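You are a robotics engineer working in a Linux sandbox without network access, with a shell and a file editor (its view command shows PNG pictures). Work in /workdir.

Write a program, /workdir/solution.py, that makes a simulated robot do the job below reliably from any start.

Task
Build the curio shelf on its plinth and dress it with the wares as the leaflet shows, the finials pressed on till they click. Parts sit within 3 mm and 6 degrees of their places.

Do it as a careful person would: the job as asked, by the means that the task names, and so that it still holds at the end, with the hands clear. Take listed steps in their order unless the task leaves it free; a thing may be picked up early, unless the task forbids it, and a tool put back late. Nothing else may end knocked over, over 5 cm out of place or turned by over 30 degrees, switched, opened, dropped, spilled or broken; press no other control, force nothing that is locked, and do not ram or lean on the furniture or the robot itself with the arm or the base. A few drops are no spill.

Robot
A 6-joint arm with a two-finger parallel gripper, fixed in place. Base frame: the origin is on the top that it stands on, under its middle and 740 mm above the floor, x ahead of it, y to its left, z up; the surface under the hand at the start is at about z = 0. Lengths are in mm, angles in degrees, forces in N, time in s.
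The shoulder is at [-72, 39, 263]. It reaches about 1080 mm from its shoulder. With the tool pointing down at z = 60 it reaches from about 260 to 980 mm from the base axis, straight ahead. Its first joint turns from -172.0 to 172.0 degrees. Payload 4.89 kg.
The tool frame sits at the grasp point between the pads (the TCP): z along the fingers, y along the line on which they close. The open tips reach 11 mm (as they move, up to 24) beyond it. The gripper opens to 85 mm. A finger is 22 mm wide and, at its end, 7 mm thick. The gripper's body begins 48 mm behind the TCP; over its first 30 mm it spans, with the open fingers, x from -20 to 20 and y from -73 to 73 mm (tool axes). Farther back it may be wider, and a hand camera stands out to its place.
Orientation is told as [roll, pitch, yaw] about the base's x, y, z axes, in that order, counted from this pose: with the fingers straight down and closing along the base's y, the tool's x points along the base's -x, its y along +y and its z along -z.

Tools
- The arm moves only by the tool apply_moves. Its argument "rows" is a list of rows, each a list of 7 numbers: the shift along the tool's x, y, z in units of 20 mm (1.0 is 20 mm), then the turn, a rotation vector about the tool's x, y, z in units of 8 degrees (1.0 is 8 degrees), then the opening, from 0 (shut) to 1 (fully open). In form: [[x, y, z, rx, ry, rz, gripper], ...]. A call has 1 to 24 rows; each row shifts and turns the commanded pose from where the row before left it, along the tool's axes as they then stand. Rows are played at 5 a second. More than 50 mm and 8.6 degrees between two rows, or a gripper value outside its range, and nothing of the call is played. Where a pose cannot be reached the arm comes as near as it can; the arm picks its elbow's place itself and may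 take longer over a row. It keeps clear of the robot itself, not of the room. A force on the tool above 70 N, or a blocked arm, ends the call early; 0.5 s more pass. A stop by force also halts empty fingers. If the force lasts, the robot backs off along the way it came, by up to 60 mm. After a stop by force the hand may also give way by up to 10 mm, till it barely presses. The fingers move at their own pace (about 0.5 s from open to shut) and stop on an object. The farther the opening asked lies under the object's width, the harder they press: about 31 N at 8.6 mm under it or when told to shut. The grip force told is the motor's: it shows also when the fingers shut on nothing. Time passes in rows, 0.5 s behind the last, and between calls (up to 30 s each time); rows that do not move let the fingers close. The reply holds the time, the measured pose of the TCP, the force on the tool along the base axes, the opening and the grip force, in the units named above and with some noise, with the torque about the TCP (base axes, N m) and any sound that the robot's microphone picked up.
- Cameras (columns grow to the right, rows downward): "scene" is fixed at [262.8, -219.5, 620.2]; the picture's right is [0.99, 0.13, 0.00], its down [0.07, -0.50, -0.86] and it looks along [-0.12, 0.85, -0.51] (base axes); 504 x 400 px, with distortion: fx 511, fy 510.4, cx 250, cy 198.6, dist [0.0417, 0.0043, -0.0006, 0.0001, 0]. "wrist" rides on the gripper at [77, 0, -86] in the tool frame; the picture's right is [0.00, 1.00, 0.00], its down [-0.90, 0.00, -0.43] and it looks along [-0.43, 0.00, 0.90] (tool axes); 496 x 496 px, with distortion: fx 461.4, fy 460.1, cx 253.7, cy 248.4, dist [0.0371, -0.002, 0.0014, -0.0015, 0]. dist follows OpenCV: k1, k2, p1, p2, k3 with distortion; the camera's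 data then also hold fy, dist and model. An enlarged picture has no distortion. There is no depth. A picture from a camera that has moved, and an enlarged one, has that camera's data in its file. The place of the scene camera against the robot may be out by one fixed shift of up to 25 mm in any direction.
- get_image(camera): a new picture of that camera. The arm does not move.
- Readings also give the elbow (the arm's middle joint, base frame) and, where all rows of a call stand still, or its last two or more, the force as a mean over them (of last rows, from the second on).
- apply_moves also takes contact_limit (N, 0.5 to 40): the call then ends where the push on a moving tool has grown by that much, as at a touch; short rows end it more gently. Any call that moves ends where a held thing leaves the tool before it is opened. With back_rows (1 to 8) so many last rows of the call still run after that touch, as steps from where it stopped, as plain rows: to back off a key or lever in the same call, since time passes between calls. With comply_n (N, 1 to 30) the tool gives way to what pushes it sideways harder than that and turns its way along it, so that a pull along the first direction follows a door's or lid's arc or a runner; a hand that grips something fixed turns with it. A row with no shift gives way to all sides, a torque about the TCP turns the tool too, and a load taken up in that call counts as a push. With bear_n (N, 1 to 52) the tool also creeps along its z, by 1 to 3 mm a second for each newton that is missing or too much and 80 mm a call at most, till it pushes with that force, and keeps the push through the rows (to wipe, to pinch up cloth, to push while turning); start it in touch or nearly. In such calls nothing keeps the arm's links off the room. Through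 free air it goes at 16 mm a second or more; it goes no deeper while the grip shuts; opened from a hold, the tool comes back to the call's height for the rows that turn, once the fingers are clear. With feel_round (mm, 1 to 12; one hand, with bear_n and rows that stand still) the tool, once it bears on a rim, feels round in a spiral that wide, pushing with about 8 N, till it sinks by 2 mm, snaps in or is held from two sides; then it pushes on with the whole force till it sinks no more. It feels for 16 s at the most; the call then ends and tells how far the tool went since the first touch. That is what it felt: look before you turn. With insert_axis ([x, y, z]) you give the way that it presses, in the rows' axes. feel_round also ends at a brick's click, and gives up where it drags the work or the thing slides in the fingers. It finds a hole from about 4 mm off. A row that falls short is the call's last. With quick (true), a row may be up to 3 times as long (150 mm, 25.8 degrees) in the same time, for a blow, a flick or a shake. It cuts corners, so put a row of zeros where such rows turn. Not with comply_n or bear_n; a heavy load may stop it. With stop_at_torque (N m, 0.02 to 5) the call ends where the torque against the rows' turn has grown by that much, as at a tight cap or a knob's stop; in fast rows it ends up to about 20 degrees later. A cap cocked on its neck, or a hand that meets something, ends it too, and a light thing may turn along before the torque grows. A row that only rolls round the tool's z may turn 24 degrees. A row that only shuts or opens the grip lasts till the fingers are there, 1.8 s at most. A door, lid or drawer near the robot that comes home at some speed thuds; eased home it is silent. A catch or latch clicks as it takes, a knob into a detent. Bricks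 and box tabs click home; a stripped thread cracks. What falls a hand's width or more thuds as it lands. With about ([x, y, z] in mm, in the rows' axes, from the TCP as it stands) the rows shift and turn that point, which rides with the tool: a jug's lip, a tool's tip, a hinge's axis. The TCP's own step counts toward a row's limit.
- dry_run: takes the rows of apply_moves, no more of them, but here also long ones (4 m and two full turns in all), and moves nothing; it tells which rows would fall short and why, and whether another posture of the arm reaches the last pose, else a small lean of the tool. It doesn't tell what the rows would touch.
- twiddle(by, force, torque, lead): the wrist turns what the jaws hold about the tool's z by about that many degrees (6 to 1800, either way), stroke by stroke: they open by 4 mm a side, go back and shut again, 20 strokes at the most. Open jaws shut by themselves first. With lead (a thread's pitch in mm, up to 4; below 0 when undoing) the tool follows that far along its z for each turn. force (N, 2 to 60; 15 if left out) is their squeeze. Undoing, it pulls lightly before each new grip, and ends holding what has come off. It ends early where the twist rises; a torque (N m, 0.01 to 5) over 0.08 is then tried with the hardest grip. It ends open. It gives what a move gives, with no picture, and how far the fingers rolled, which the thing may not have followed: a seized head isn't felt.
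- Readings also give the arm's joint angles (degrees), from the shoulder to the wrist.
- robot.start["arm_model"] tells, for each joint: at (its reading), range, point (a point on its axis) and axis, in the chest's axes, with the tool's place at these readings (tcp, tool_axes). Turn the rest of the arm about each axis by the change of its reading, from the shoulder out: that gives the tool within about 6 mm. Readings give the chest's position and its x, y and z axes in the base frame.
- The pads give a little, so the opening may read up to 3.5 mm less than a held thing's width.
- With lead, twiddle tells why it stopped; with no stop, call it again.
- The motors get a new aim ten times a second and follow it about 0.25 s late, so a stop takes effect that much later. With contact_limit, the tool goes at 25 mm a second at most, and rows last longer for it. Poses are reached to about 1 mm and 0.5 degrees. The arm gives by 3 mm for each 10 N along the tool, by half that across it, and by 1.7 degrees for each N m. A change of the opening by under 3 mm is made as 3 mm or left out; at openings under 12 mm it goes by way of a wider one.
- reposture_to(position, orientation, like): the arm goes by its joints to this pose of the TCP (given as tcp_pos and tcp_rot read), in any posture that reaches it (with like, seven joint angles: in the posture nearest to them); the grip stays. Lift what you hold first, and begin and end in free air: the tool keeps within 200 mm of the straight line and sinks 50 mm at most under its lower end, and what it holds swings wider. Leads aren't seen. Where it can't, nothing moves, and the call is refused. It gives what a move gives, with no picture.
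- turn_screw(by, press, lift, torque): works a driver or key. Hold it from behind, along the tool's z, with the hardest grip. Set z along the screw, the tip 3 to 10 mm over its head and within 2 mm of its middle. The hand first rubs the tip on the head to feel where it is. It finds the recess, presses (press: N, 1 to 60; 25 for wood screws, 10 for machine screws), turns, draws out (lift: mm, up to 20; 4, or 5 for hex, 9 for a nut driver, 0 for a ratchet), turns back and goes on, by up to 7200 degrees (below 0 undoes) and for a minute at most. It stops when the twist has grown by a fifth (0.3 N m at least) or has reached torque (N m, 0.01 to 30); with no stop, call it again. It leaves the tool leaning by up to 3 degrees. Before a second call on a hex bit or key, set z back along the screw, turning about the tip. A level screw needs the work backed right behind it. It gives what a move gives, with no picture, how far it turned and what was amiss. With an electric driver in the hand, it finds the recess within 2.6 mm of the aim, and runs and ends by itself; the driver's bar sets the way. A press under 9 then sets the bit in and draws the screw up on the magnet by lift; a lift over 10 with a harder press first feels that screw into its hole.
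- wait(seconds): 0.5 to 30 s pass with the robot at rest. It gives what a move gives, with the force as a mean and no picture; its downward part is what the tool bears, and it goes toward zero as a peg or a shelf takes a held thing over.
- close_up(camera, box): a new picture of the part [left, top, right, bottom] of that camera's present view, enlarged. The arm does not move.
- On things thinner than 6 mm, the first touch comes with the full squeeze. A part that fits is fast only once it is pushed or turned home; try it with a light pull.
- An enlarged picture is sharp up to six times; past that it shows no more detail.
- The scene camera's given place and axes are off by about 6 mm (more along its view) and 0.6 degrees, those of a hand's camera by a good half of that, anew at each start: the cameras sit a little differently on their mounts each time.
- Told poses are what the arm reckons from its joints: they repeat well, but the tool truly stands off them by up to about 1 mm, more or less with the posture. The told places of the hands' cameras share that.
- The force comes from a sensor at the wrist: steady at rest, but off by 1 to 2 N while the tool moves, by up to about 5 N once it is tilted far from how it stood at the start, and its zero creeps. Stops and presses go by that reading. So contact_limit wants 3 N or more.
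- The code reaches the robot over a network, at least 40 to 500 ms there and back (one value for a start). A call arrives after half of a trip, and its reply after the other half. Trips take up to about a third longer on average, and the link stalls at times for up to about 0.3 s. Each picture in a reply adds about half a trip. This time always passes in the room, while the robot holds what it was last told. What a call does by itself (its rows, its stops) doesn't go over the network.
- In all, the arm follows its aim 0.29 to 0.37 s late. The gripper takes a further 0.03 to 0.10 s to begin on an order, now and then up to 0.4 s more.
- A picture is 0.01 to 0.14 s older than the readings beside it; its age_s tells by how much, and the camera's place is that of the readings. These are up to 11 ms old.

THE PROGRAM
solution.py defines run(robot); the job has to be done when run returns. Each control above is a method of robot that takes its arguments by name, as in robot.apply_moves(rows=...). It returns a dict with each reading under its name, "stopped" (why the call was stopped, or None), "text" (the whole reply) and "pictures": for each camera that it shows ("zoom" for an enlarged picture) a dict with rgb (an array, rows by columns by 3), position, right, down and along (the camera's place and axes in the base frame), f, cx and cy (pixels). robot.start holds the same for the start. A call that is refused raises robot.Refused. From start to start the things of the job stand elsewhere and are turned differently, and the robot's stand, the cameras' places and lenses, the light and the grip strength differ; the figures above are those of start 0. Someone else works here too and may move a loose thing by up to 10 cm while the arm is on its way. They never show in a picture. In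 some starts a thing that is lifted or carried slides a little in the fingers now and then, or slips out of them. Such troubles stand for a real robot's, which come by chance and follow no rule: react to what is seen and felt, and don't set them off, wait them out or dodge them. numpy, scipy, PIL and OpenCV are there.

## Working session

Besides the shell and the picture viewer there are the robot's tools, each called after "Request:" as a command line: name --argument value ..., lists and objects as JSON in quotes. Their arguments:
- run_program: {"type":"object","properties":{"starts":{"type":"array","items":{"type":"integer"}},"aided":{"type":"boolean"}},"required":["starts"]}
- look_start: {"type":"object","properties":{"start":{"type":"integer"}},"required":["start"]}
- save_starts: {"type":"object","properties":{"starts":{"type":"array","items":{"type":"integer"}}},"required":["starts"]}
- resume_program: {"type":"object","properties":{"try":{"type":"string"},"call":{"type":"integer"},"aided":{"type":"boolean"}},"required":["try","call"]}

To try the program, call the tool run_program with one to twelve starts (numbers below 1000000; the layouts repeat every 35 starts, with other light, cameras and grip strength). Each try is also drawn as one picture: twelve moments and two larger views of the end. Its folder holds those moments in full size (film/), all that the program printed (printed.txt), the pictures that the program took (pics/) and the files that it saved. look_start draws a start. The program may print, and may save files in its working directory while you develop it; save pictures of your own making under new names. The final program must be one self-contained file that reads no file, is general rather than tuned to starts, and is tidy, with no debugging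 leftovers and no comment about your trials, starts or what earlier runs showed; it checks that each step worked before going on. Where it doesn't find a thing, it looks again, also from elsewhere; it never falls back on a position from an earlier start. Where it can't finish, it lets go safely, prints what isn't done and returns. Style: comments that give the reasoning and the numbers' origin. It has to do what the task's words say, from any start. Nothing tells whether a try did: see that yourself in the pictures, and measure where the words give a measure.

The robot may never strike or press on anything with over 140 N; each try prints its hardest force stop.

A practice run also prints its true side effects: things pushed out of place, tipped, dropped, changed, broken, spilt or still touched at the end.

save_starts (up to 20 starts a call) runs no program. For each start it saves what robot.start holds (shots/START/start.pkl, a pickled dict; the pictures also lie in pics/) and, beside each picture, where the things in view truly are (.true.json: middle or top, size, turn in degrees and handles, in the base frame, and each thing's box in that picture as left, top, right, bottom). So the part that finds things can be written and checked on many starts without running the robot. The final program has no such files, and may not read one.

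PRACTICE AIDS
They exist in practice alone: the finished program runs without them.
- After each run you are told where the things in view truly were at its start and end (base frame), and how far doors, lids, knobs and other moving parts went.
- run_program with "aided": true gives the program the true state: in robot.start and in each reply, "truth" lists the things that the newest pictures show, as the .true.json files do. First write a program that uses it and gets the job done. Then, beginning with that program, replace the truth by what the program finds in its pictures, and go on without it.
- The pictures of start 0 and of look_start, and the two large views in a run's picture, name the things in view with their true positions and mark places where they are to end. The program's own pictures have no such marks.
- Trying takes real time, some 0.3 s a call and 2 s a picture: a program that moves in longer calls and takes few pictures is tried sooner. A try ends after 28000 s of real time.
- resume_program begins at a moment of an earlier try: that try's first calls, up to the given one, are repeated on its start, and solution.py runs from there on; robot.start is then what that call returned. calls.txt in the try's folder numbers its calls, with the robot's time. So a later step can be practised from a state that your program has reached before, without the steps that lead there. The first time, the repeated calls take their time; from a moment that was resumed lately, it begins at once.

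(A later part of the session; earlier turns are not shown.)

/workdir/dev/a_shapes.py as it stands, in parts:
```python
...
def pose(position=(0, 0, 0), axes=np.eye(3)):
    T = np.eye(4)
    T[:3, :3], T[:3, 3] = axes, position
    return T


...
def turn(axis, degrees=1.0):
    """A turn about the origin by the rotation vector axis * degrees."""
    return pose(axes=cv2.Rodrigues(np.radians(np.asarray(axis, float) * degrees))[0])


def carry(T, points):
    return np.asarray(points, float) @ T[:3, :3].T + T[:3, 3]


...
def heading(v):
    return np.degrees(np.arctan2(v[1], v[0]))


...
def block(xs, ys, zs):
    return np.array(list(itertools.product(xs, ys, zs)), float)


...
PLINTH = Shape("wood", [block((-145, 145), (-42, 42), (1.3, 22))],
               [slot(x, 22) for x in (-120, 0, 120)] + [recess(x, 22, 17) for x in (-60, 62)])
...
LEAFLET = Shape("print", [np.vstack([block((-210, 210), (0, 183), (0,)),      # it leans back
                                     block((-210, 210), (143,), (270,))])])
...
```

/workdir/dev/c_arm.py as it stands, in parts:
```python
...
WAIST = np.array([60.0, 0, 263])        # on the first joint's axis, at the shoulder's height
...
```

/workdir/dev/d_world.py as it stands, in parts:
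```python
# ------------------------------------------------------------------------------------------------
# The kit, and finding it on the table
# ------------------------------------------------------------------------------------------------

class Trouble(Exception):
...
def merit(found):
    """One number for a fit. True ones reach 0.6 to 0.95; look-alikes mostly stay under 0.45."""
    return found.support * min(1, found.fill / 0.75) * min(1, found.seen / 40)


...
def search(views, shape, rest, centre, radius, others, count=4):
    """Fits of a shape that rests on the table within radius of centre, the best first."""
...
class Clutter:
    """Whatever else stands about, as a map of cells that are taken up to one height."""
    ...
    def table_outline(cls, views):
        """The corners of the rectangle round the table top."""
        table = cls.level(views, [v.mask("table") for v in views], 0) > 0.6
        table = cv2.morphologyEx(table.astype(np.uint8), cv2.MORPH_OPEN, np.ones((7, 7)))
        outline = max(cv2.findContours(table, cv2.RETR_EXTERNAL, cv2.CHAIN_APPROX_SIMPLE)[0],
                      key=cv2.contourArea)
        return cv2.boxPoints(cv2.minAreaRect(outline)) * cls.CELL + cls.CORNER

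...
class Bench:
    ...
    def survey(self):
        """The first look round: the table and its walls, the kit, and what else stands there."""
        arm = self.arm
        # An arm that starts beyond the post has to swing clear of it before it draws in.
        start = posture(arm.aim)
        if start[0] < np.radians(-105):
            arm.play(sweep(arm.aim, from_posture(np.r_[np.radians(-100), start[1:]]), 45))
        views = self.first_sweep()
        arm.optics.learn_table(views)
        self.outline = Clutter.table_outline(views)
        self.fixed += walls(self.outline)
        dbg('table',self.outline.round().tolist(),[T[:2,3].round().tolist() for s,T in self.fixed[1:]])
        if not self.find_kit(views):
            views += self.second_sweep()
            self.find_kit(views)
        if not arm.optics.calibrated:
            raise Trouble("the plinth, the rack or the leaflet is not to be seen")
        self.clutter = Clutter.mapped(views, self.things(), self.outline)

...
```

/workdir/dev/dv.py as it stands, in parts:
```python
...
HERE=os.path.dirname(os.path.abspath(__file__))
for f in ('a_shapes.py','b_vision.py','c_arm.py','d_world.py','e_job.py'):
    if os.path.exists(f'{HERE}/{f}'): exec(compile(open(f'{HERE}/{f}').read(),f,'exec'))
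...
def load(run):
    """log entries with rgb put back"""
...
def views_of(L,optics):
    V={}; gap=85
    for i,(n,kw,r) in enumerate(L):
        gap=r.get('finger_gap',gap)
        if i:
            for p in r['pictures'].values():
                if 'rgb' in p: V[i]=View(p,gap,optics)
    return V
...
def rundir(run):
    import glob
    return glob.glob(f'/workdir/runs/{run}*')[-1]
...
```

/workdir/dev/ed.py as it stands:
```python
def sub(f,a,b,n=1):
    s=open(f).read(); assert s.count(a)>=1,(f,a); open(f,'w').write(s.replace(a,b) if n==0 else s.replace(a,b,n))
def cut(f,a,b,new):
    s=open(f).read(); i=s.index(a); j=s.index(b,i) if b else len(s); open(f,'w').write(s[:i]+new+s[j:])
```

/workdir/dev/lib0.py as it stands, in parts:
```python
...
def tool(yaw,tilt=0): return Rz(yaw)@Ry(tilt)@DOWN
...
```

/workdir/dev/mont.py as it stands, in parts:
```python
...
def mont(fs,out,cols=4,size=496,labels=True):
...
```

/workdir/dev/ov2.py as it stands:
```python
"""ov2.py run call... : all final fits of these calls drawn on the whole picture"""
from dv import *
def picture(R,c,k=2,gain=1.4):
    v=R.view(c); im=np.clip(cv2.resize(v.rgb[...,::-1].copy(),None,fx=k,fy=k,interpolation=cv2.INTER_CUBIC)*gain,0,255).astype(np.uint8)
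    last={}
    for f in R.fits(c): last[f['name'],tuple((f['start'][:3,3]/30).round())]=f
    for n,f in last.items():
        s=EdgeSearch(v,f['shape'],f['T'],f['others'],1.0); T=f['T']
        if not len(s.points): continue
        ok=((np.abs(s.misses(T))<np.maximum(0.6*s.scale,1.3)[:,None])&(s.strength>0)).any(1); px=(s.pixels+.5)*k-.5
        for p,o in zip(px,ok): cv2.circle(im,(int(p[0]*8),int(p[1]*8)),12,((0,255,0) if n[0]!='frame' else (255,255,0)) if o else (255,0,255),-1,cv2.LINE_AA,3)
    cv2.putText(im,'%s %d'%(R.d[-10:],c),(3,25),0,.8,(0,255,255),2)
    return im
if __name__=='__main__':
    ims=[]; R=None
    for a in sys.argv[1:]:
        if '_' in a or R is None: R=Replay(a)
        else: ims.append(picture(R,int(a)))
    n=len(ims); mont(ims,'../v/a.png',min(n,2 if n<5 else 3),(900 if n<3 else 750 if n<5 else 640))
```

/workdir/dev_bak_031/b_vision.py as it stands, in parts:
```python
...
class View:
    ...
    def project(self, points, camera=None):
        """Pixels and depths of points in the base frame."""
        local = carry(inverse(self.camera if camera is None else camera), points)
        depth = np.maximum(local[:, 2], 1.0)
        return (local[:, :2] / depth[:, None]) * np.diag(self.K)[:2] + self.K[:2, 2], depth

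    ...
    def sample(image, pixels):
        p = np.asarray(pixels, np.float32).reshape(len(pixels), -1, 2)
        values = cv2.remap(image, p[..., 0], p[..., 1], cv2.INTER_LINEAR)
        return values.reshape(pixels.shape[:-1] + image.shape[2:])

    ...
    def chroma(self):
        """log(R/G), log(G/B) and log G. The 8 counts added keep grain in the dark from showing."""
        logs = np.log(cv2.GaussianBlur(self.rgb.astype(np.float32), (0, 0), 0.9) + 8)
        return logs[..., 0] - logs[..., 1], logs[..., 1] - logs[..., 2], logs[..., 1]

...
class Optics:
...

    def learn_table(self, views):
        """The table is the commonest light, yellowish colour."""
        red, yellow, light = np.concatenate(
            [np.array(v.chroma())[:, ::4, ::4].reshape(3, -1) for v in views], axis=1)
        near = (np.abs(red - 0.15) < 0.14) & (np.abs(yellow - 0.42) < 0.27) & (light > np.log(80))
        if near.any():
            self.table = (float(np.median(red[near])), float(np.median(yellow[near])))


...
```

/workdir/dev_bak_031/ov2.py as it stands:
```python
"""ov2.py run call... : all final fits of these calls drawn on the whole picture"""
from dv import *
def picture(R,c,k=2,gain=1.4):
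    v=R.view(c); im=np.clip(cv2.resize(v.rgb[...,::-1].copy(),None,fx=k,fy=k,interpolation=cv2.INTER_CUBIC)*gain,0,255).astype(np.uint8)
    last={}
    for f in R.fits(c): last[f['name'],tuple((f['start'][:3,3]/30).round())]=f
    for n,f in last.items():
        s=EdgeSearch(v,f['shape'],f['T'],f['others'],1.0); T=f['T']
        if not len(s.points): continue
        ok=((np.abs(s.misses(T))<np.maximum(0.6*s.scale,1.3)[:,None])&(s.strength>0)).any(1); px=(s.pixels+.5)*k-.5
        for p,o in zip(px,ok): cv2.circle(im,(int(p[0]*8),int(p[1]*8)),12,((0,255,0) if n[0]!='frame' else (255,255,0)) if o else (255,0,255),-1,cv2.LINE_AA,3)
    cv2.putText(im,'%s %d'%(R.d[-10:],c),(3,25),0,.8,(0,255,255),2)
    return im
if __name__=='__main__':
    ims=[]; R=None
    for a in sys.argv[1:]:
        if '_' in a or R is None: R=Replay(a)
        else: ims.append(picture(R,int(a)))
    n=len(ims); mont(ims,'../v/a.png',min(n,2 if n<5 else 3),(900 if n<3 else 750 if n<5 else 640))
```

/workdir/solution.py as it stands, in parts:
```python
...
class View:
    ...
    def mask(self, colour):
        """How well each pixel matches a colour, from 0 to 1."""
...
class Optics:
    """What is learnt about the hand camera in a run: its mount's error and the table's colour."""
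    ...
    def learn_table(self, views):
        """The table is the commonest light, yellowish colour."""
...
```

View /workdir/v/a.png

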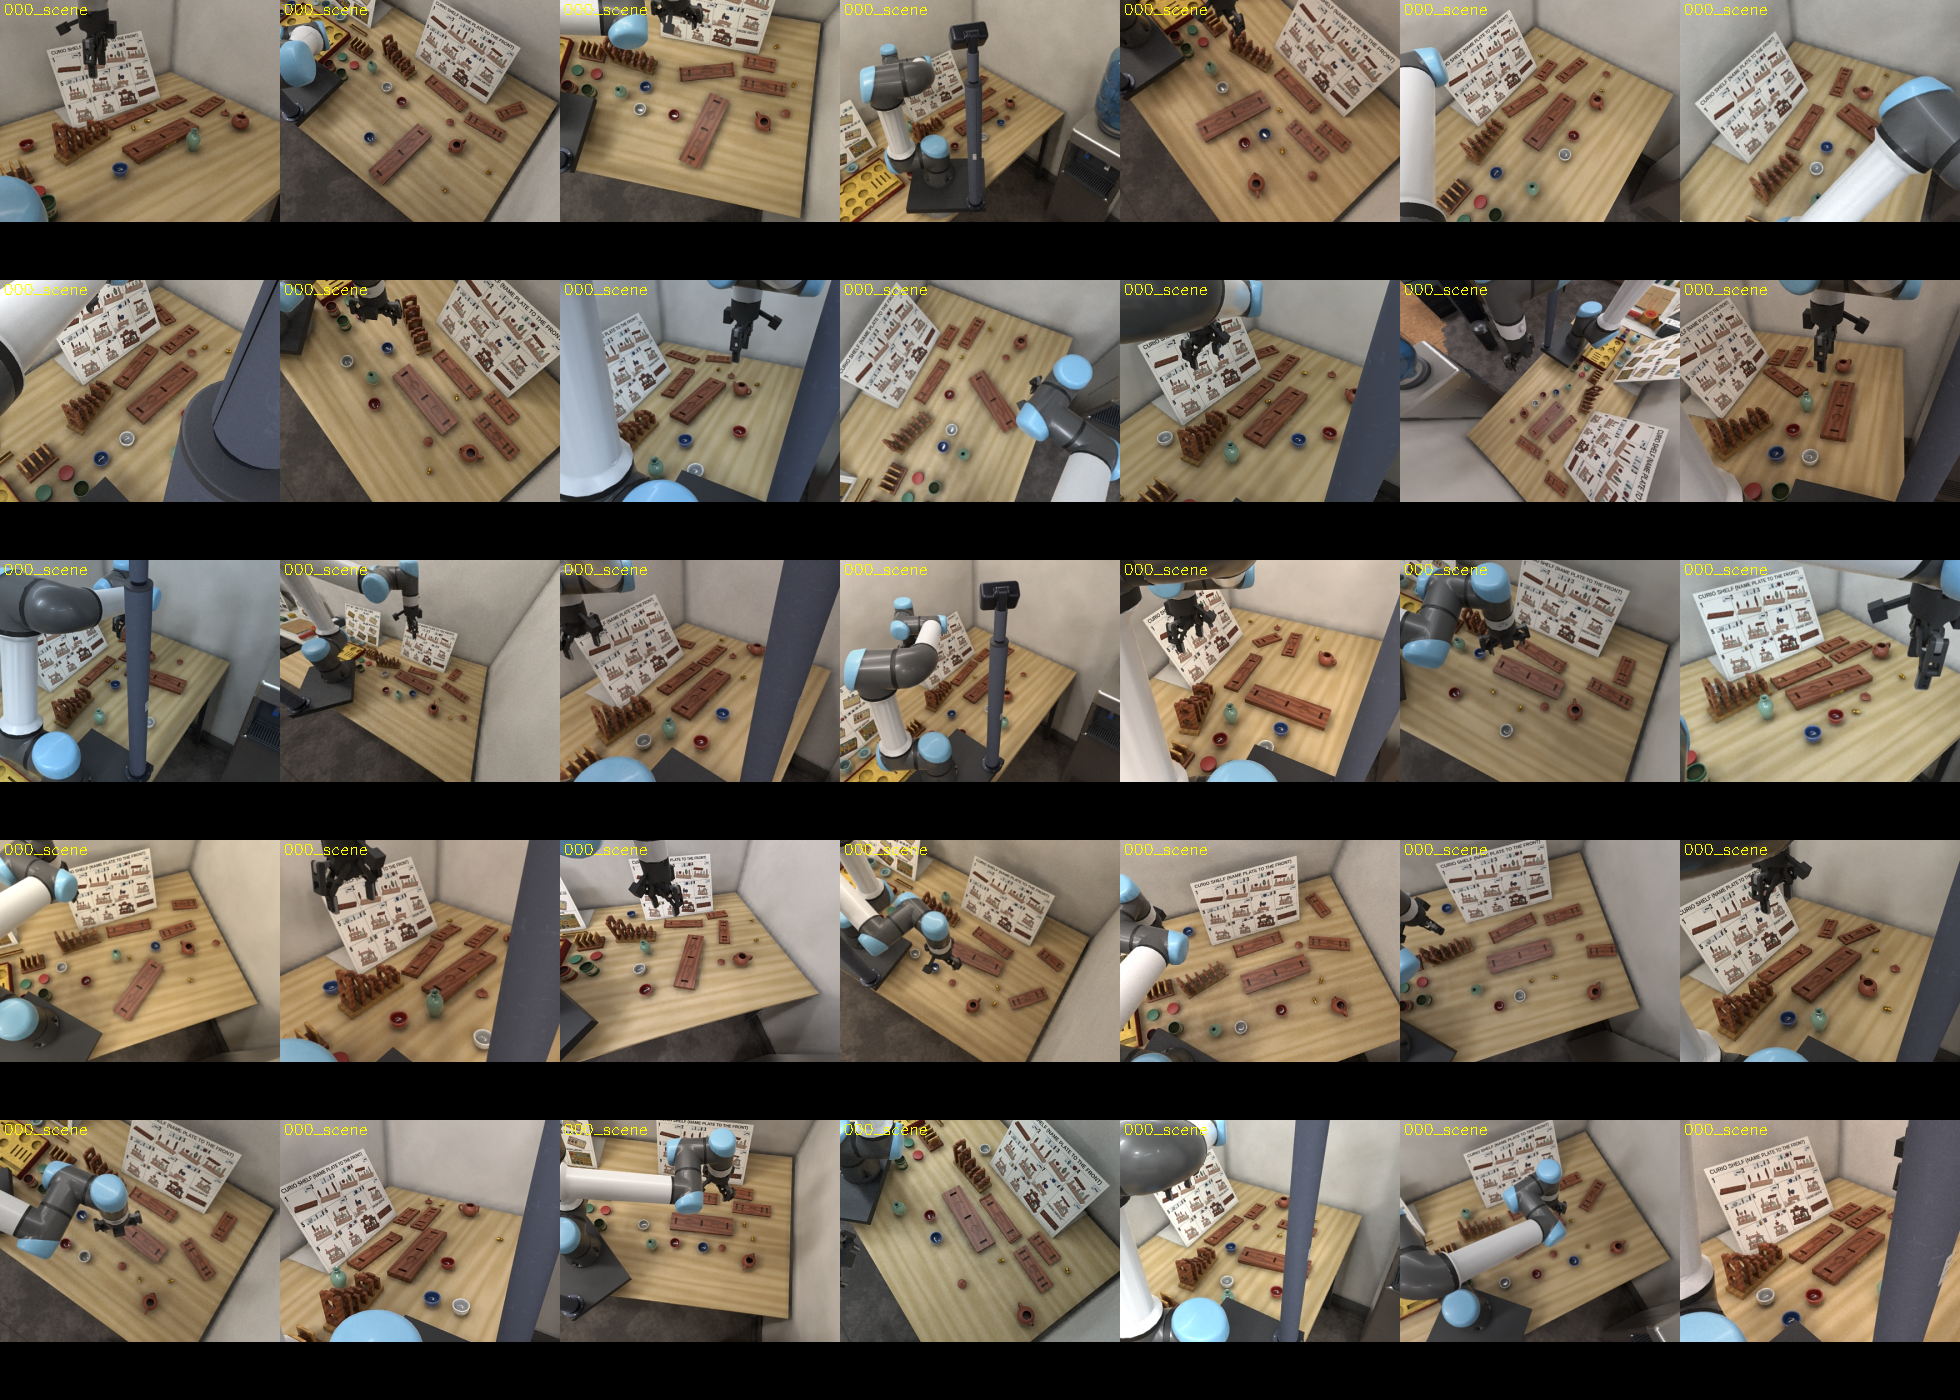

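```bash
cd /workdir/dev; cat > t35.py <<'E'
from dv import *
def survey_views(run,n=10):
    L=load(os.path.basename(rundir(run))); op=Optics(); V=list(views_of(L,op).values())[1:n+1]; op.learn_table(V); return V,op,L
if __name__=='__main__':
    ims=[]
    for run in sys.argv[1:]:
        V,op,L=survey_views(run); print(run,op.table)
        for v in [V[k] for k in (1,2,4,6,7)]: ims.append(v.rgb[...,::-1].copy())
        for v in [V[k] for k in (1,2,4,6,7)]: ims.append((np.dstack([v.mask('print'),v.mask('table'),v.mask('wood')])*255).astype(np.uint8))
    mont(ims,'../v/a.png',5,380)
E
python3 t35.py 032_start8 032_start15
```

```text
032_start8 (0.26097583770751953, 0.18931102752685547)
032_start15 (0.13622164726257324, 0.30740809440612793)
```

View /workdir/v/a.png

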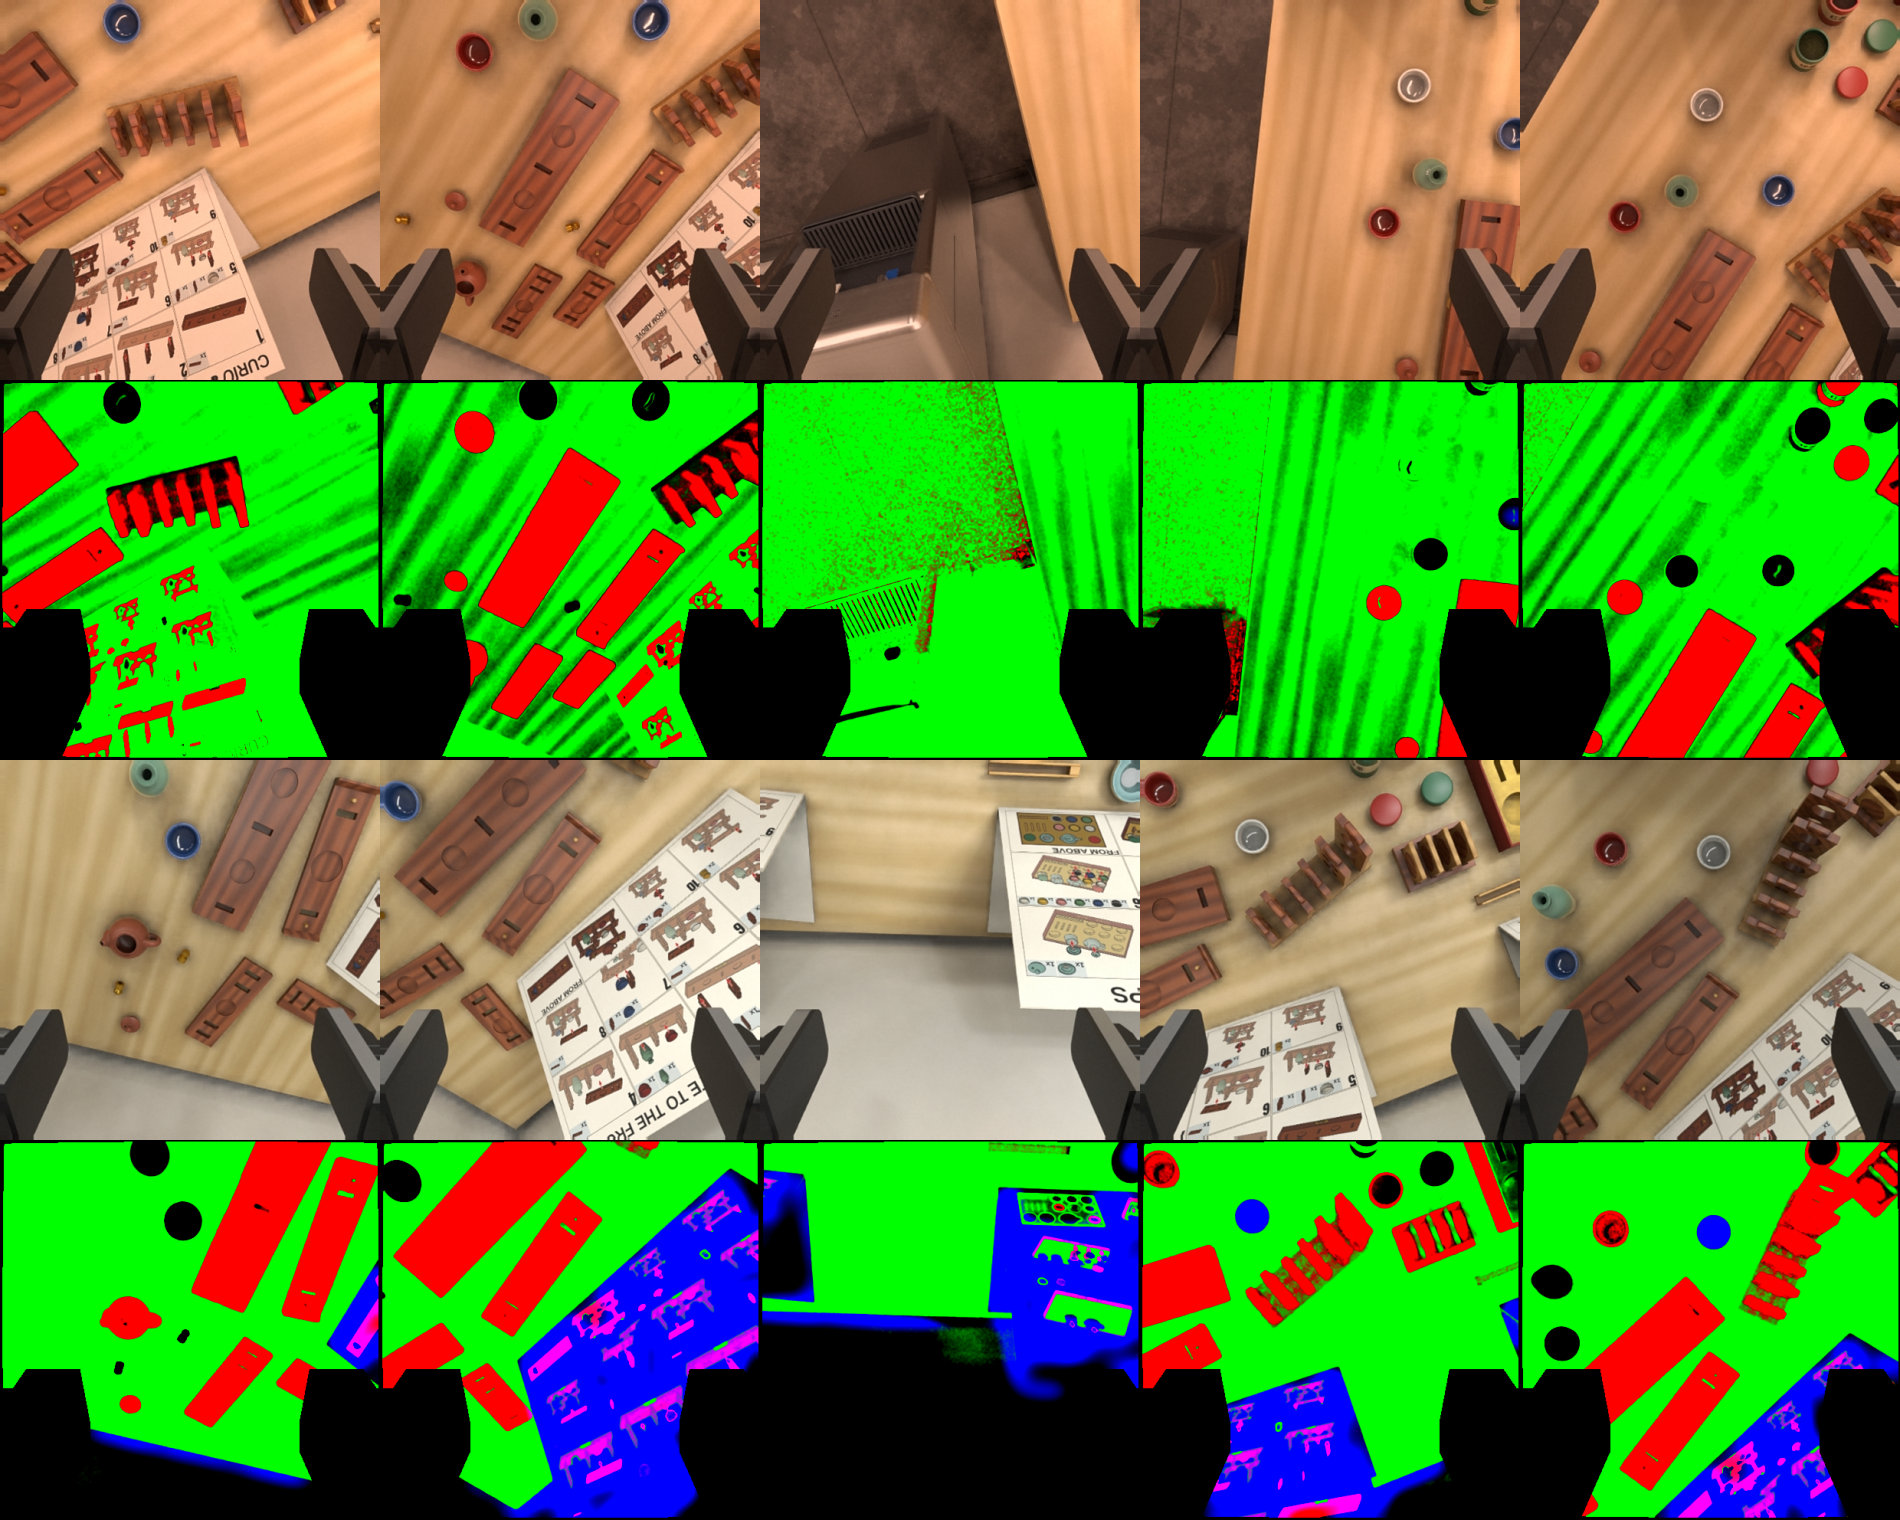

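```bash
cd /workdir/dev; python3 - <<'E'
from ed import *
cut('b_vision.py','    def learn_table(self, views):','\n\n# ------------------------------------------------------------------------------------------------\n# Fitting','''    def learn_table(self, views, spot):
        """The table's is the commonest colour within 250 mm of a spot in the middle of the work."""
        patch = spot + block(*[np.arange(-250, 251, 6)] * 2, (0,))
        samples = []
        for view in views:
            pixels = view.project(patch)[0]
            colours = view.sample(np.dstack(view.chroma()[:2]), pixels)
            samples.append(colours[view.sample(view.usable, pixels) > 0.99])
        samples = np.vstack(samples)
        self.table = np.median(samples, axis=0)
        for _ in range(5):
            nearest = np.argsort(np.linalg.norm(samples - self.table, axis=1))[:len(samples) // 2]
            self.table = np.median(samples[nearest], axis=0)
''')
sub('d_world.py','arm.optics.learn_table(views)','arm.optics.learn_table(views, carry(pose((*WAIST[:2], 0)) @ turn(Z, self.bearing), 450 * X))')
E
cat > t35.py <<'E'
from dv import *
def survey_views(run,n=10):
    L=load(os.path.basename(rundir(run))); op=Optics(); V=[v for i,v in views_of(L,op).items() if 1<i<33 and L[i][0]=='get_image' and v.tool[2,3]>400][:n]
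    sc=L[0][2]['pictures']['scene']; eye,along=np.array(sc['position']),np.array(sc['along']); b=heading(eye-along*eye[2]/along[2]-WAIST)
    op.learn_table(V,carry(pose((*WAIST[:2], 0)) @ turn(Z, b), 450 * X)); return V,op,L,b
if __name__=='__main__':
    for run in sys.argv[1:]:
        V,op,L,b=survey_views(run); centre=carry(pose(WAIST) @ turn(Z, b), 600 * X)
        o=Clutter.table_outline(V); sides=np.linalg.norm(o-np.roll(o,1,0),axis=1)
        pl=search(V,PLINTH,np.eye(4),centre,750,[],6)[0]
        f=search(V,LEAFLET,np.eye(4),centre,750,[(PLINTH,pl.pose)],6)
        print(run,len(V),'b %.0f'%b,op.table,sides[:2].round(),'plinth %.2f'%merit(pl),[(round(float(merit(g)),2),round(g.support,2),round(float(g.fill),2),g.pose[:2,3].round().tolist(),round(heading(g.pose[:3,0]))) for g in f[:2]])
E
python3 t35.py 032_start{3,6,7,8,9,10,11,12,13,14,15,16} 031_start{0,1,2,4,5} | sed 's/np.float[0-9]*//g'
```

```text
032_start3 10 b -17 [0.21 0.35] [ 806. 1089.] plinth 0.84 [(0.71, (0.71), 0.91, [649.0, 39.0], -47), (0.02, (0.2), 0.07, [674.0, 63.0], 134)]
032_start6 10 b -65 [0.12 0.23] [1130.  805.] plinth 0.84 [(0.58, (0.58), 0.84, [482.0, -529.0], -96), (0.55, (0.55), 0.81, [712.0, -593.0], -105)]
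032_start7 10 b -63 [0.14 0.27] [1130.  800.] plinth 0.84 [(0.76, (0.76), 0.89, [488.0, -608.0], -91), (0.42, (0.42), 0.95, [488.0, -690.0], -91)]
032_start8 10 b 77 [0.35 0.4 ] [1149.  816.] plinth 0.64 [(0.78, (0.78), 0.89, [62.0, 758.0], 45), (0.47, (0.47), 0.86, [-119.0, 1117.0], -156)]
032_start9 8 b -70 [0.12 0.23] [1125.  800.] plinth 0.71 [(0.82, (0.82), 0.86, [490.0, -539.0], -91), (0.54, (0.54), 0.9, [488.0, -621.0], -91)]
032_start10 10 b 69 [0.13 0.26] [1132.  801.] plinth 0.81 [(0.78, (0.78), 0.86, [65.0, 755.0], 45), (0.36, (0.36), 0.9, [-14.0, 1062.0], 3)]
032_start11 10 b -62 [0.1  0.23] [1125.  795.] plinth 0.72 [(0.64, (0.64), 0.86, [485.0, -557.0], -95), (0.37, (0.48), 0.57, [702.0, -55.0], 0)]
032_start12 8 b -87 [0.16 0.25] [1090.  795.] plinth 0.81 [(0.73, (0.73), 0.93, [495.0, -553.0], -89), (0.55, (0.68), 0.6, [682.0, -340.0], -90)]
032_start13 8 b -78 [0.15 0.29] [1140.  800.] plinth 0.85 [(0.72, (0.72), 0.79, [495.0, -631.0], -90), (0.23, (0.23), 0.89, [767.0, -822.0], -149)]
032_start14 8 b -73 [0.11 0.21] [1134.  806.] plinth 0.82 [(0.71, (0.71), 0.88, [494.0, -523.0], -91), (0.49, (0.49), 0.92, [494.0, -604.0], -91)]
032_start15 10 b -3 [0.13 0.29] [ 841. 1131.] plinth 0.71 [(0.02, (0.13), 0.11, [922.0, -447.0], 42), (0.01, (0.51), 0.02, [947.0, -363.0], -135)]
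032_start16 10 b -65 [0.14 0.26] [1125.  795.] plinth 0.75 [(0.74, (0.74), 0.8, [467.0, -492.0], -86), (0.48, (0.48), 0.85, [473.0, -573.0], -86)]
031_start0 10 b 86 [0.13 0.27] [1141.  806.] plinth 0.87 [(0.88, (0.88), 0.89, [61.0, 764.0], 45), (0.55, (0.55), 0.89, [119.0, 822.0], 45)]
031_start1 8 b -69 [0.09 0.22] [1120.  795.] plinth 0.88 [(0.7, (0.7), 0.84, [485.0, -560.0], -91), (0.3, (0.3), 1.0, [760.0, -849.0], -130)]
031_start2 8 b -77 [0.12 0.3 ] [1135.  805.] plinth 0.75 [(0.56, (0.56), 0.85, [492.0, -584.0], -90), (0.3, (0.3), 0.91, [781.0, -778.0], -143)]
031_start4 8 b -70 [0.18 0.32] [1120.  800.] plinth 0.79 [(0.77, (0.77), 0.85, [489.0, -578.0], -90), (0.5, (0.5), 0.9, [489.0, -659.0], -90)]
031_start5 10 b -18 [0.13 0.28] [ 811. 1138.] plinth 0.82 [(0.84, (0.84), 0.84, [760.0, -65.0], -45), (0.54, (0.54), 0.88, [818.0, -123.0], -45)]
```

```bash
cd /workdir/dev; grep -B34 -m1 "didn't click" ../runs/032_start16/trace.txt | cut -c1-150 | grep -v "held\|shelf\|bearer" | awk 'NR<12 || NR%2==0'; echo; for s in 3 7 10 13 16; do grep -B1 -A1 "click" ../runs/032_start$s/trace.txt | cut -c1-170;  grep  "press.* [12]$" ../runs/032_start$s/trace.txt | awk '{c=$NF} c!=p{print} {p=c}'; done
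```

```text
[624]  refit right finial [-0.18 -0.32  0.08 -0.    0.   -0.31] 0.96 0.95475423 76.04
[624]  at grip [-0.23 -0.12  1.14  0.11  0.38 -0.07]
[625]  gap 14.80 15 [-0.19  1.07 -0.12]
[630]  miss [ 1.1  -1.1  17.55  0.09  0.41  0.  ]
[632]  miss [-0.11 -0.36  0.04  0.25 -0.01  0.  ]
[639]   feel 6.42 [ 0.24  0.94 -6.42] [-0.15 -0.56 -1.22]
[644]   feel 1.42 [-0.3   0.45 -1.42] [ 0.32 -0.22 -2.08]
[644]  down 1.42 [-0.3   0.45 -1.42 -0.15  0.2   0.01] [-0.22  0.3   2.08] 11
[647]  placed [ 0.83 -0.28  0.2  -0.01  0.07  0.  ] 0.95 1.0 78.48
[652]  press 1.43 [ 0.06 -0.4  -1.52  0.16  0.06 -0.2 ] [-0.8  1.2  0.9] 85.00 1
[653]  press -0.07 [ 0.06 -0.44 -0.79  0.36  0.05 -0.2 ] [-0.7  1.7  3.8] 85.00 1
[654]  press -1.57 [ 0.06 -0.57 -0.45  0.46  0.05 -0.2 ] [-0.7  1.5  4.6] 85.00 1
[656]  press -4.57 [-0.34 -0.78  0.83  1.06  0.05 -0.2 ] [-0.9  1.2  8.9] 85.00 1
[658]  press -7.57 [-0.14 -0.9   2.09  1.26  0.05 -0.2 ] [-1.   1.6 11.5] 85.40 1
[660]  press -10.57 [-0.64 -1.68  2.68  1.56  0.05 -0.2 ] [-1.4  1.9 17.8] 85.40 1
[662]  press -13.57 [-0.54 -1.71  3.    1.86 -0.04 -0.18] [-0.5  2.2 23.8] 85.40 1
[664]  press -16.57 [-0.54 -2.45  3.37  2.06 -0.05 -0.18] [-0.5  2.5 28.3] 85.40 1
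[666]  press -19.57 [-0.34 -3.06  3.82  2.16 -0.05 -0.18] [-0.5  3.1 35.1] 86.20 1
[668] TROUBLE the right finial didn't click

[678]  press -20.73 [-0.49 -3.54  4.38  2.06 -0.26 -0.23] [-1.6 -0.1 39.3] 86.10 1
[679] TROUBLE the right finial didn't click
[680] == right finial home [ 553.08 -235.92  191.17] [ 553.08 -235.92  191.17] [-0. 90. 11.] [-0. 90. 11.]
--
[729]  press -20.60 [-0.61 -2.43  4.33  2.16  0.07 -0.15] [-0.5  0.  37.9] 86.10 1
[730] TROUBLE the right finial didn't click
[731] == right finial home [ 553.64 -235.52  191.18] [ 553.64 -235.52  191.18] [24. 86.  8.] [24. 86.  8.]
[587]  press -7.42 [-0.5  -1.15  2.67 -0.96  0.19  0.05] [-1.   0.3 14.5] 85.50 1
[776]  press -14.39 [-0.4  -1.68  4.51  1.86 -0.24 -0.13] [ 0.3 -2.3 23.6] 86.10 2
[693]  press -20.84 [-0.34 -2.17  3.78  1.96  0.07 -0.12] [-1.4  1.7 36.5] 85.60 1
[694] TROUBLE the right finial didn't click
[695] == right finial home [ 259.92 -651.48  191.69] [ 259.92 -651.48  191.69] [-0. 90.  6.] [-0. 90.  6.]
--
[744]  press -20.94 [-0.37 -1.82  3.53  1.96 -0.23 -0.11] [-1.3  1.2 36.3] 85.60 1
[745] TROUBLE the right finial didn't click
[746] == right finial home [ 260.14 -651.88  191.72] [ 260.14 -651.88  191.72] [24. 88.  5.] [24. 88.  5.]
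--
[795]  press -20.64 [ 0.18 -1.56  3.9   2.06 -0.13 -0.09] [-1.6  1.5 36.8] 85.60 1
[796] TROUBLE the right finial didn't click
[797] == right finial home [ 261.16 -652.05  192.04] [ 261.16 -652.05  192.04] [ -21.  102. -152.] [24. 88.  5.]
[600]  press -14.89 [-0.01 -1.05  3.1  -1.76  0.14 -0.16] [ 0.   2.2 30.3] 85.60 1
[843]  press -14.79 [-0.49 -1.42  4.25  1.66 -0.11 -0.02] [-0.7 -0.5 23.7] 85.60 2
[721]  press -20.50 [-2.32  0.95  3.83 -2.06 -0.43 -0.35] [-2.6 -2.6 40.8] 85.70 1
[722] TROUBLE the right finial didn't click
[723] == right finial home [307.47 559.78 191.35] [307.47 559.78 191.35] [ -0.  90. -48.] [ -0.  90. -48.]
--
[771]  press -21.27 [-1.77  1.52  3.59 -2.06 -0.52 -0.38] [-3.5 -2.9 42.6] 86.00 1
[772] TROUBLE the right finial didn't click
[773] == right finial home [309.16 560.13 191.09] [309.16 560.13 191.09] [ -0.  90. 132.] [ -0.  90. -48.]
[649]  press -13.44 [-0.96  0.87  3.36  1.56 -0.61  0.02] [-1.4 -1.2 25.8] 85.70 1
[820]  press -13.42 [-1.41  0.63  3.16 -1.66 -0.06 -0.17] [-2.4  0.3 24.4] 85.70 2
[731]  press -20.76 [-0.33  1.91  4.4  -1.96  0.01 -0.05] [ 0.3  2.9 37.2] 85.70 1
[732] TROUBLE the right finial didn't click
[733] == right finial home [ 111.07 -642.24  191.56] [ 111.07 -642.24  191.56] [  0.  90. -10.] [  0.  90. -10.]
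--
[781]  press -20.85 [ 0.09  2.49  4.5  -2.06 -0.07  0.29] [ 0.1  2.8 36.7] 86.10 1
[782] TROUBLE the right finial didn't click
[783] == right finial home [ 110.83 -643.39  191.63] [ 110.83 -643.39  191.63] [24. 93. -8.] [24. 93. -8.]
[660]  press -13.22 [-0.8   1.17  3.97  1.56  0.03  0.12] [ 1.   0.9 25.2] 85.70 1
[826]  press -10.72 [-0.38  0.38  4.06 -1.36 -0.06 -0.17] [ 1.1 -0.1 14.2] 85.70 2
[667]  press -21.07 [-0.54 -2.65  3.83  2.36 -0.05 -0.18] [-1.   3.2 39.3] 86.20 1
[668] TROUBLE the right finial didn't click
[669] == right finial home [ 259.81 -600.54  191.6 ] [ 259.81 -600.54  191.6 ] [-0. 90.  6.] [-0. 90.  6.]
--
[718]  press -20.63 [-0.1  -3.03  3.79  2.16 -0.18 -0.3 ] [-0.1  3.  37.4] 86.20 1
[719] TROUBLE the right finial didn't click
[720] == right finial home [ 260.39 -601.07  191.68] [ 260.39 -601.07  191.68] [24. 88.  5.] [24. 88.  5.]
[573]  press -14.24 [ 0.31 -1.17  2.09 -1.96 -0.16 -0.18] [-0.5  2.1 33. ] 85.40 1
[762]  press -10.22 [-0.24 -1.35  3.7   1.36  0.04  0.16] [-2.   0.5 16.1] 85.40 2
```

```bash
cd /workdir/dev; grep -v "refit\|held\|shelf\|bearer\|feel\|press\|at grip\|gap" ../runs/032_start14/trace.txt | tail -32 | cut -c1-170 | head -22; grep -A22 "== vase" ../runs/032_start9/trace.txt | cut -c1-150 | tail -16; python3 - <<'E'
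import pickle
L=pickle.load(open('../runs/032_start9/log.pkl','rb')); p=None
for i,(n,kw,r) in enumerate(L):
    for t in r.get('truth') or []:
        if t['name']=='bud vase' and (t['centre'],t['tilt'])!=p and i>200: p=(t['centre'],t['tilt']); print(i,p)
E
python3 top.py -1 032_start14 032_start6 032_start9 032_start11 032_start12 032_start7
```

```text
[528] stop stopped in row 12: the force on the tool changed by as much as was asked; the commanded po [ 183.81 -451.25   26.1 ] [-1.  -1.4  1.1] 14.70
[528]  aside [ 0.18 -0.18 -0.37  0.02 -0.11 -0.09] [-1.  -1.4  1.1]
[534] == left finial aside [ 167.38 -457.15    7.5 ] [ 167.63 -457.51    0.  ] [ -2. 126.  86.] [ -10.  143. -102.]
[543] TROUBLE there is no clear way for the arm
[549] stop stopped in row 13: the force on the tool changed by as much as was asked; the commanded po [ 163.11 -380.25   24.4 ] [-1.7 -1.8  0.5] 14.70
[549]  aside [ 0.78 -0.99 -0.42  0.01 -0.06  0.09] [-1.7 -1.8  0.5]
[555] == left finial home [ 146.53 -370.24    0.12] [  31.8  -666.69  192.17] [-0. 90. -7.] [ 0. 90. 67.]
[567]  miss [ 0.87 -0.58 18.01  0.12 -0.03  0.  ]
[569]  miss [ 0.21 -0.29 -0.19  0.06 -0.06  0.  ]
[580]  down 2.04 [ 0.25  0.15 -2.04  0.03 -0.04 -0.05] [-0.15  0.14  2.69] 10
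[583]  placed [-0.66 -0.08  0.17  0.05 -0.23 -0.  ] 0.98 1.0 78.58
[603] == right finial aside [ 350.25 -605.97    7.48] [ 167.63 -457.51    7.48] [-8. 99. 48.] [ -5. 101.  63.]
[616] stop stopped in row 12: the force on the tool changed by as much as was asked; the commanded po [ 152.21 -466.15   27.4 ] [-0.6 -1.1  0.3] 14.70
[616]  aside [-0.31  0.42 -0.67 -0.07 -0.11 -0.09] [-0.6 -1.1  0.3]
[622] == right finial aside [ 167.74 -458.07    7.62] [ 167.63 -457.51    0.  ] [44. 60. 27.] [-10. 127.  73.]
[622] TROUBLE there is no clear way for the arm
[626] == right finial aside [ 167.79 -457.95    7.59] [ 167.63 -457.51    0.  ] [45. 60. 27.] [-10. 127.  73.]
[626] TROUBLE there is no clear way for the arm
[630] == right finial aside [ 167.85 -457.98    7.58] [ 167.63 -457.51    0.  ] [45. 60. 27.] [-10. 127.  73.]
[630] TROUBLE there is no clear way for the arm
[634] == right finial aside [ 167.67 -457.98    7.55] [ 167.63 -457.51    0.  ] [45. 60. 27.] [-10. 127.  73.]
[634] TROUBLE there is no clear way for the arm
[227]  shelf [ 0.2   0.08 -0.19 -0.01  0.02  0.1 ] 0.96 0.9814815 359.79
[227]  miss [-2.27  6.89  9.02 12.39  2.33  0.  ]
[229]  held [-0.07 -0.06  0.01 -0.02 -0.03 -0.01] 0.53 0.76627797 94.98
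[229]  shelf [ 0.02  0.19 -0.02 -0.01  0.01  0.02] 0.89 1.0 477.08
[229]  miss [ 0.12 -0.57 -0.36 -0.09  0.02 -0.  ]
[237]  down -2.09 [-0.42  0.16  2.09 -0.04 -0.06 -0.1 ] [-0.11 -0.21 -0.42] 7
[240]  shelf [ 0.11 -0.2   0.34 -0.01  0.03 -0.03] 0.91 0.9807692 1111.19
[240]  placed [-0.4  -0.1   0.32  0.24  0.01  0.  ] 0.55 0.8369378 181.75
[243]  refit long board [ 0.28 -0.72  0.05 -0.04 -0.   -0.02] 0.95 0.97971606 1020.52
[243]  refit short board [ 0.5   0.67  0.09 -0.01  0.01  0.15] 0.95 0.9497965 553.24
[243]  refit top board [ 0.01 -0.13 -0.08 -0.   -0.04 -0.  ] 1.00 0.8983826 299.63
[243]  refit right finial [-0.05 -0.5   0.09  0.59 -0.   -0.  ] 0.93 0.8741238 29.84
[243] == long board home [ 499.4  -898.06   -0.15] [ 279.01 -557.19   82.07] [-11.  56. -71.] [-33. 105.  22.]
[246]  refit long board [-0.17  0.87 -0.11 -0.03 -0.12  0.04] 1.00 1.0 693.22
[249]  refit long board [ 0.39  0.05  0.01 -0.01  0.01 -0.01] 0.98 1.0 628.22
[249]  at grip [ 0.51 -0.32  0.05  0.29  0.   -0.09]
201 ([243.0, -227.0, 40.0], 0)
221 ([244.0, -227.0, 40.0], 0)
222 ([244.0, -226.0, 70.0], 0)
225 ([259.0, -663.0, 169.0], 4)
226 ([261.0, -663.0, 81.0], 4)
228 ([258.0, -665.0, 72.0], 12)
232 ([258.0, -665.0, 71.0], 12)
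233 ([258.0, -665.0, 70.0], 12)
234 ([258.0, -665.0, 69.0], 12)
235 ([259.0, -666.0, 67.0], 12)
236 ([259.0, -666.0, 66.0], 12)
237 ([258.0, -665.0, 65.0], 12)
238 ([259.0, -664.0, 61.0], 11)
```

View /workdir/v/a.png

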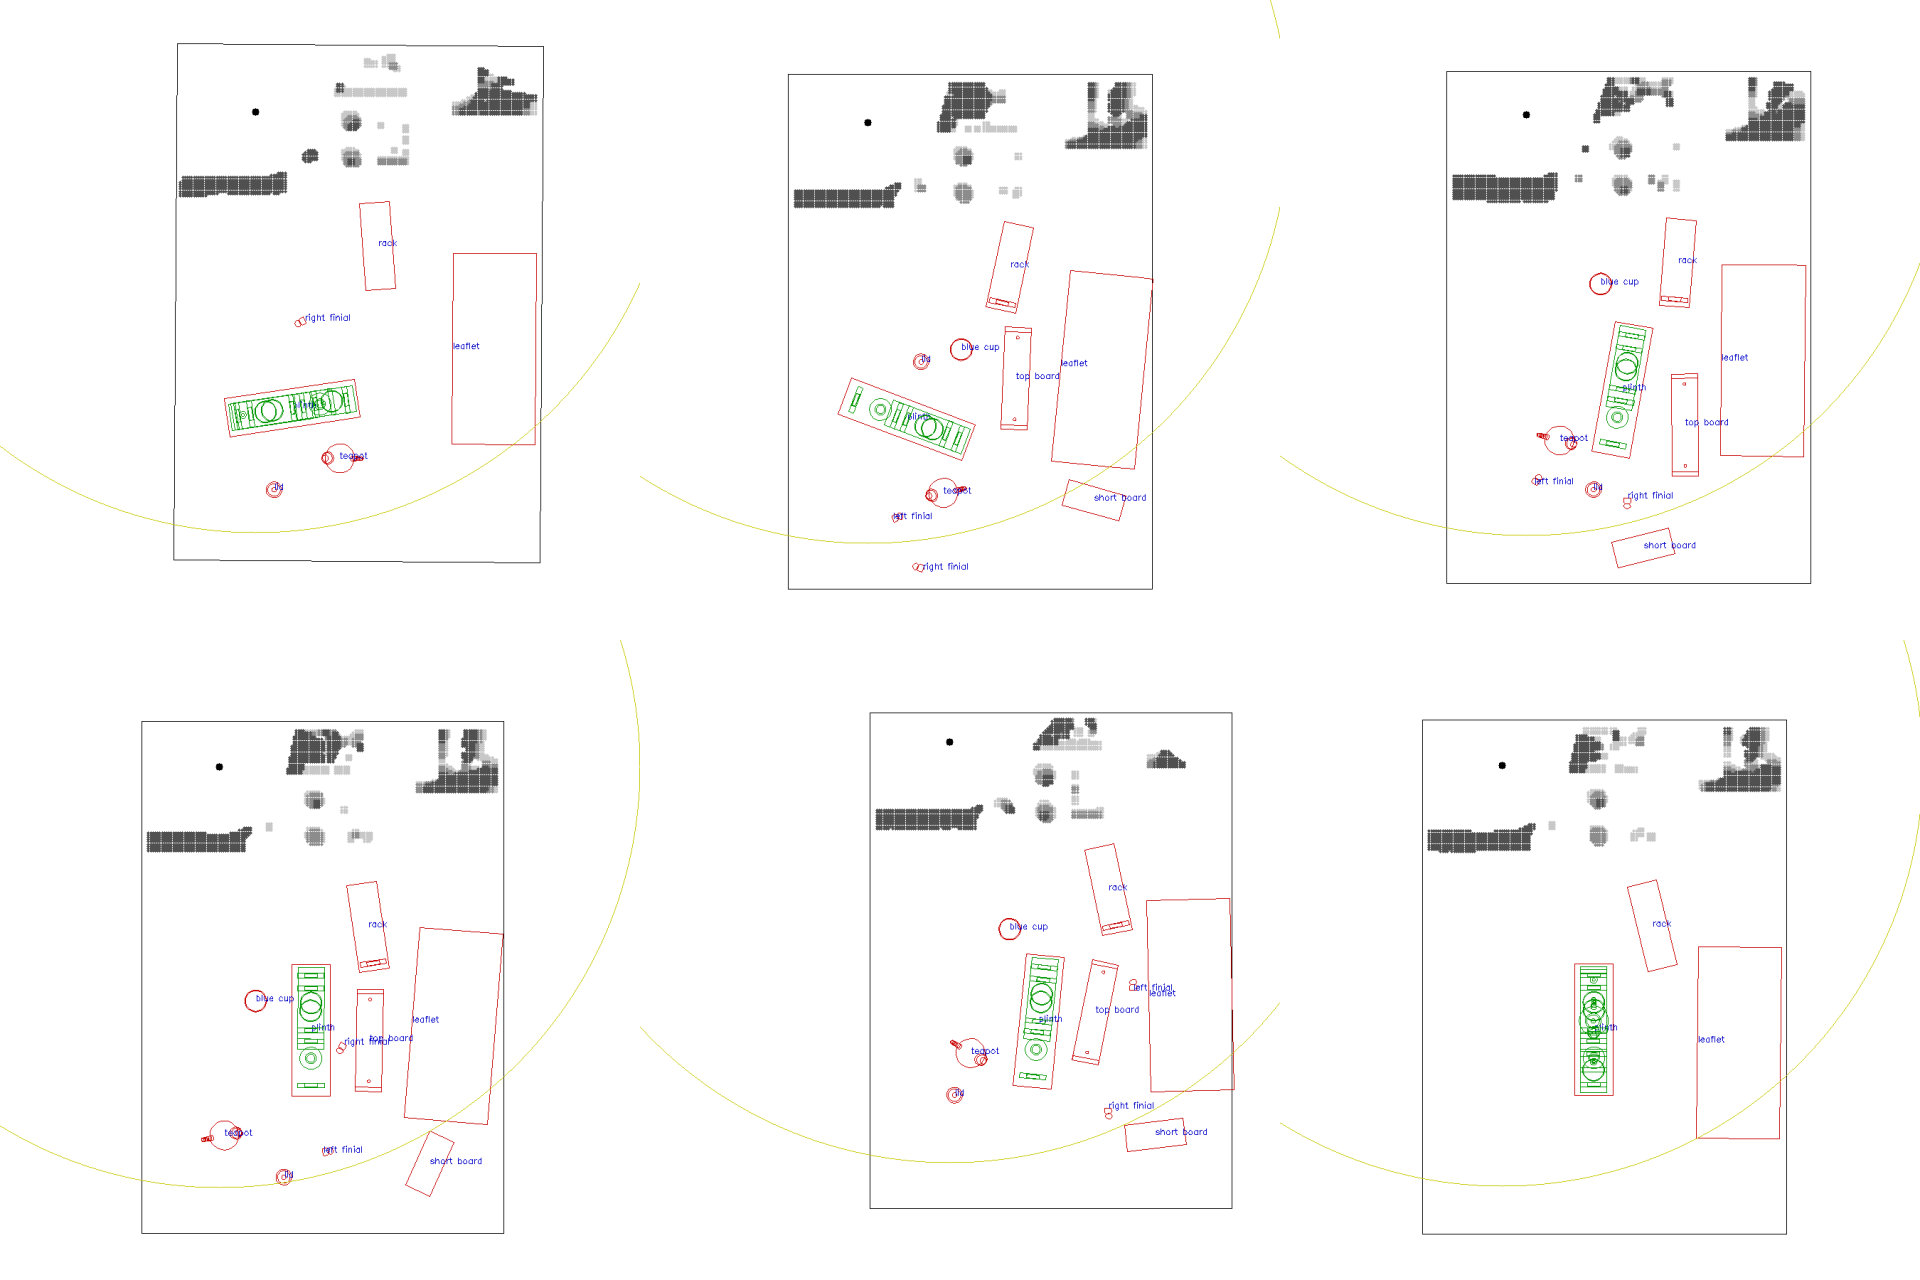

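```bash
cd /workdir/dev; grep -A12 "== vase" ../runs/032_start9/trace.txt | cut -c1-150 | head -10; grep -h -A14 "== vase" ../runs/03[12]_*/trace.txt | grep "held" | awk '{print $(NF-2)}' | tr '\n' ' '; echo; grep -h -A28 "== vase" ../runs/03[12]_*/trace.txt | grep "placed" | awk '{print $(NF-2)}' | tr '\n' ' '; python3 ov2.py 032_start9 220 223 227 229 240 032_start10 207
```

```text
[214] == vase home [ 243.38 -226.6    -0.08] [ 259.61 -665.14   19.55] [12. 90.  1.] [ -10.   97. -142.]
[217]  refit vase [ 0.91  0.19  0.14  0.04  0.02 -0.04] 0.75 1.0 220.11
[220]  refit vase [-0.08  0.63 -0.07 -0.11  0.01 -0.07] 0.80 0.9522354 173.76
[220]  at grip [-0.46  0.12  0.36  0.04  0.17  0.06]
[221]  gap 45.20 47 [ 0.61 -0.15  1.18]
[223]  held [ 0.06 -0.03  0.26 -0.14  0.26 -0.  ] 0.93 0.9419493 117.23
[227]  held [-1.59  7.77 -7.14 12.38  2.12  0.05] 0.52 0.80701214 145.92
[227]  shelf [ 0.2   0.08 -0.19 -0.01  0.02  0.1 ] 0.96 0.9814815 359.79
[227]  miss [-2.27  6.89  9.02 12.39  2.33  0.  ]
[229]  held [-0.07 -0.06  0.01 -0.02 -0.03 -0.01] 0.53 0.76627797 94.98
0.66 0.60 0.68 0.77 0.80 0.83 0.72 0.71 0.77 0.84 0.70 0.66 0.64 0.78 0.79 0.71 0.62 0.71 0.82 0.63 0.65 0.69 0.64 0.61 0.75 0.60 0.67 0.78 0.70 0.75 0.84 0.51 0.57 0.67 0.76 0.66 0.71 0.63 0.81 0.73 0.76 0.84 0.75 0.79 0.93 0.52 0.53 
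0.91 0.87 0.88 0.85 0.89 0.93 0.92 0.93 0.93 0.84 0.93 0.92 0.87 0.89 0.55 Traceback (most recent call last):
  File "/workdir/dev/ov2.py", line 18, in <module>
    else: ims.append(picture(R,int(a)))
                     ~~~~~~~^^^^^^^^^^
  File "/workdir/dev/ov2.py", line 4, in picture
    v=R.view(c); im=np.clip(cv2.resize(v.rgb[...,::-1].copy(),None,fx=k,fy=k,interpolation=cv2.INTER_CUBIC)*gain,0,255).astype(np.uint8)
  File "/workdir/dev/dv.py", line 60, in view
    s.V[i]=View(next(iter(s.L[i][2]['pictures'].values())),gap,s.op)
                ~~~~^^^^^^^^^^^^^^^^^^^^^^^^^^^^^^^^^^^^^^
StopIteration
```

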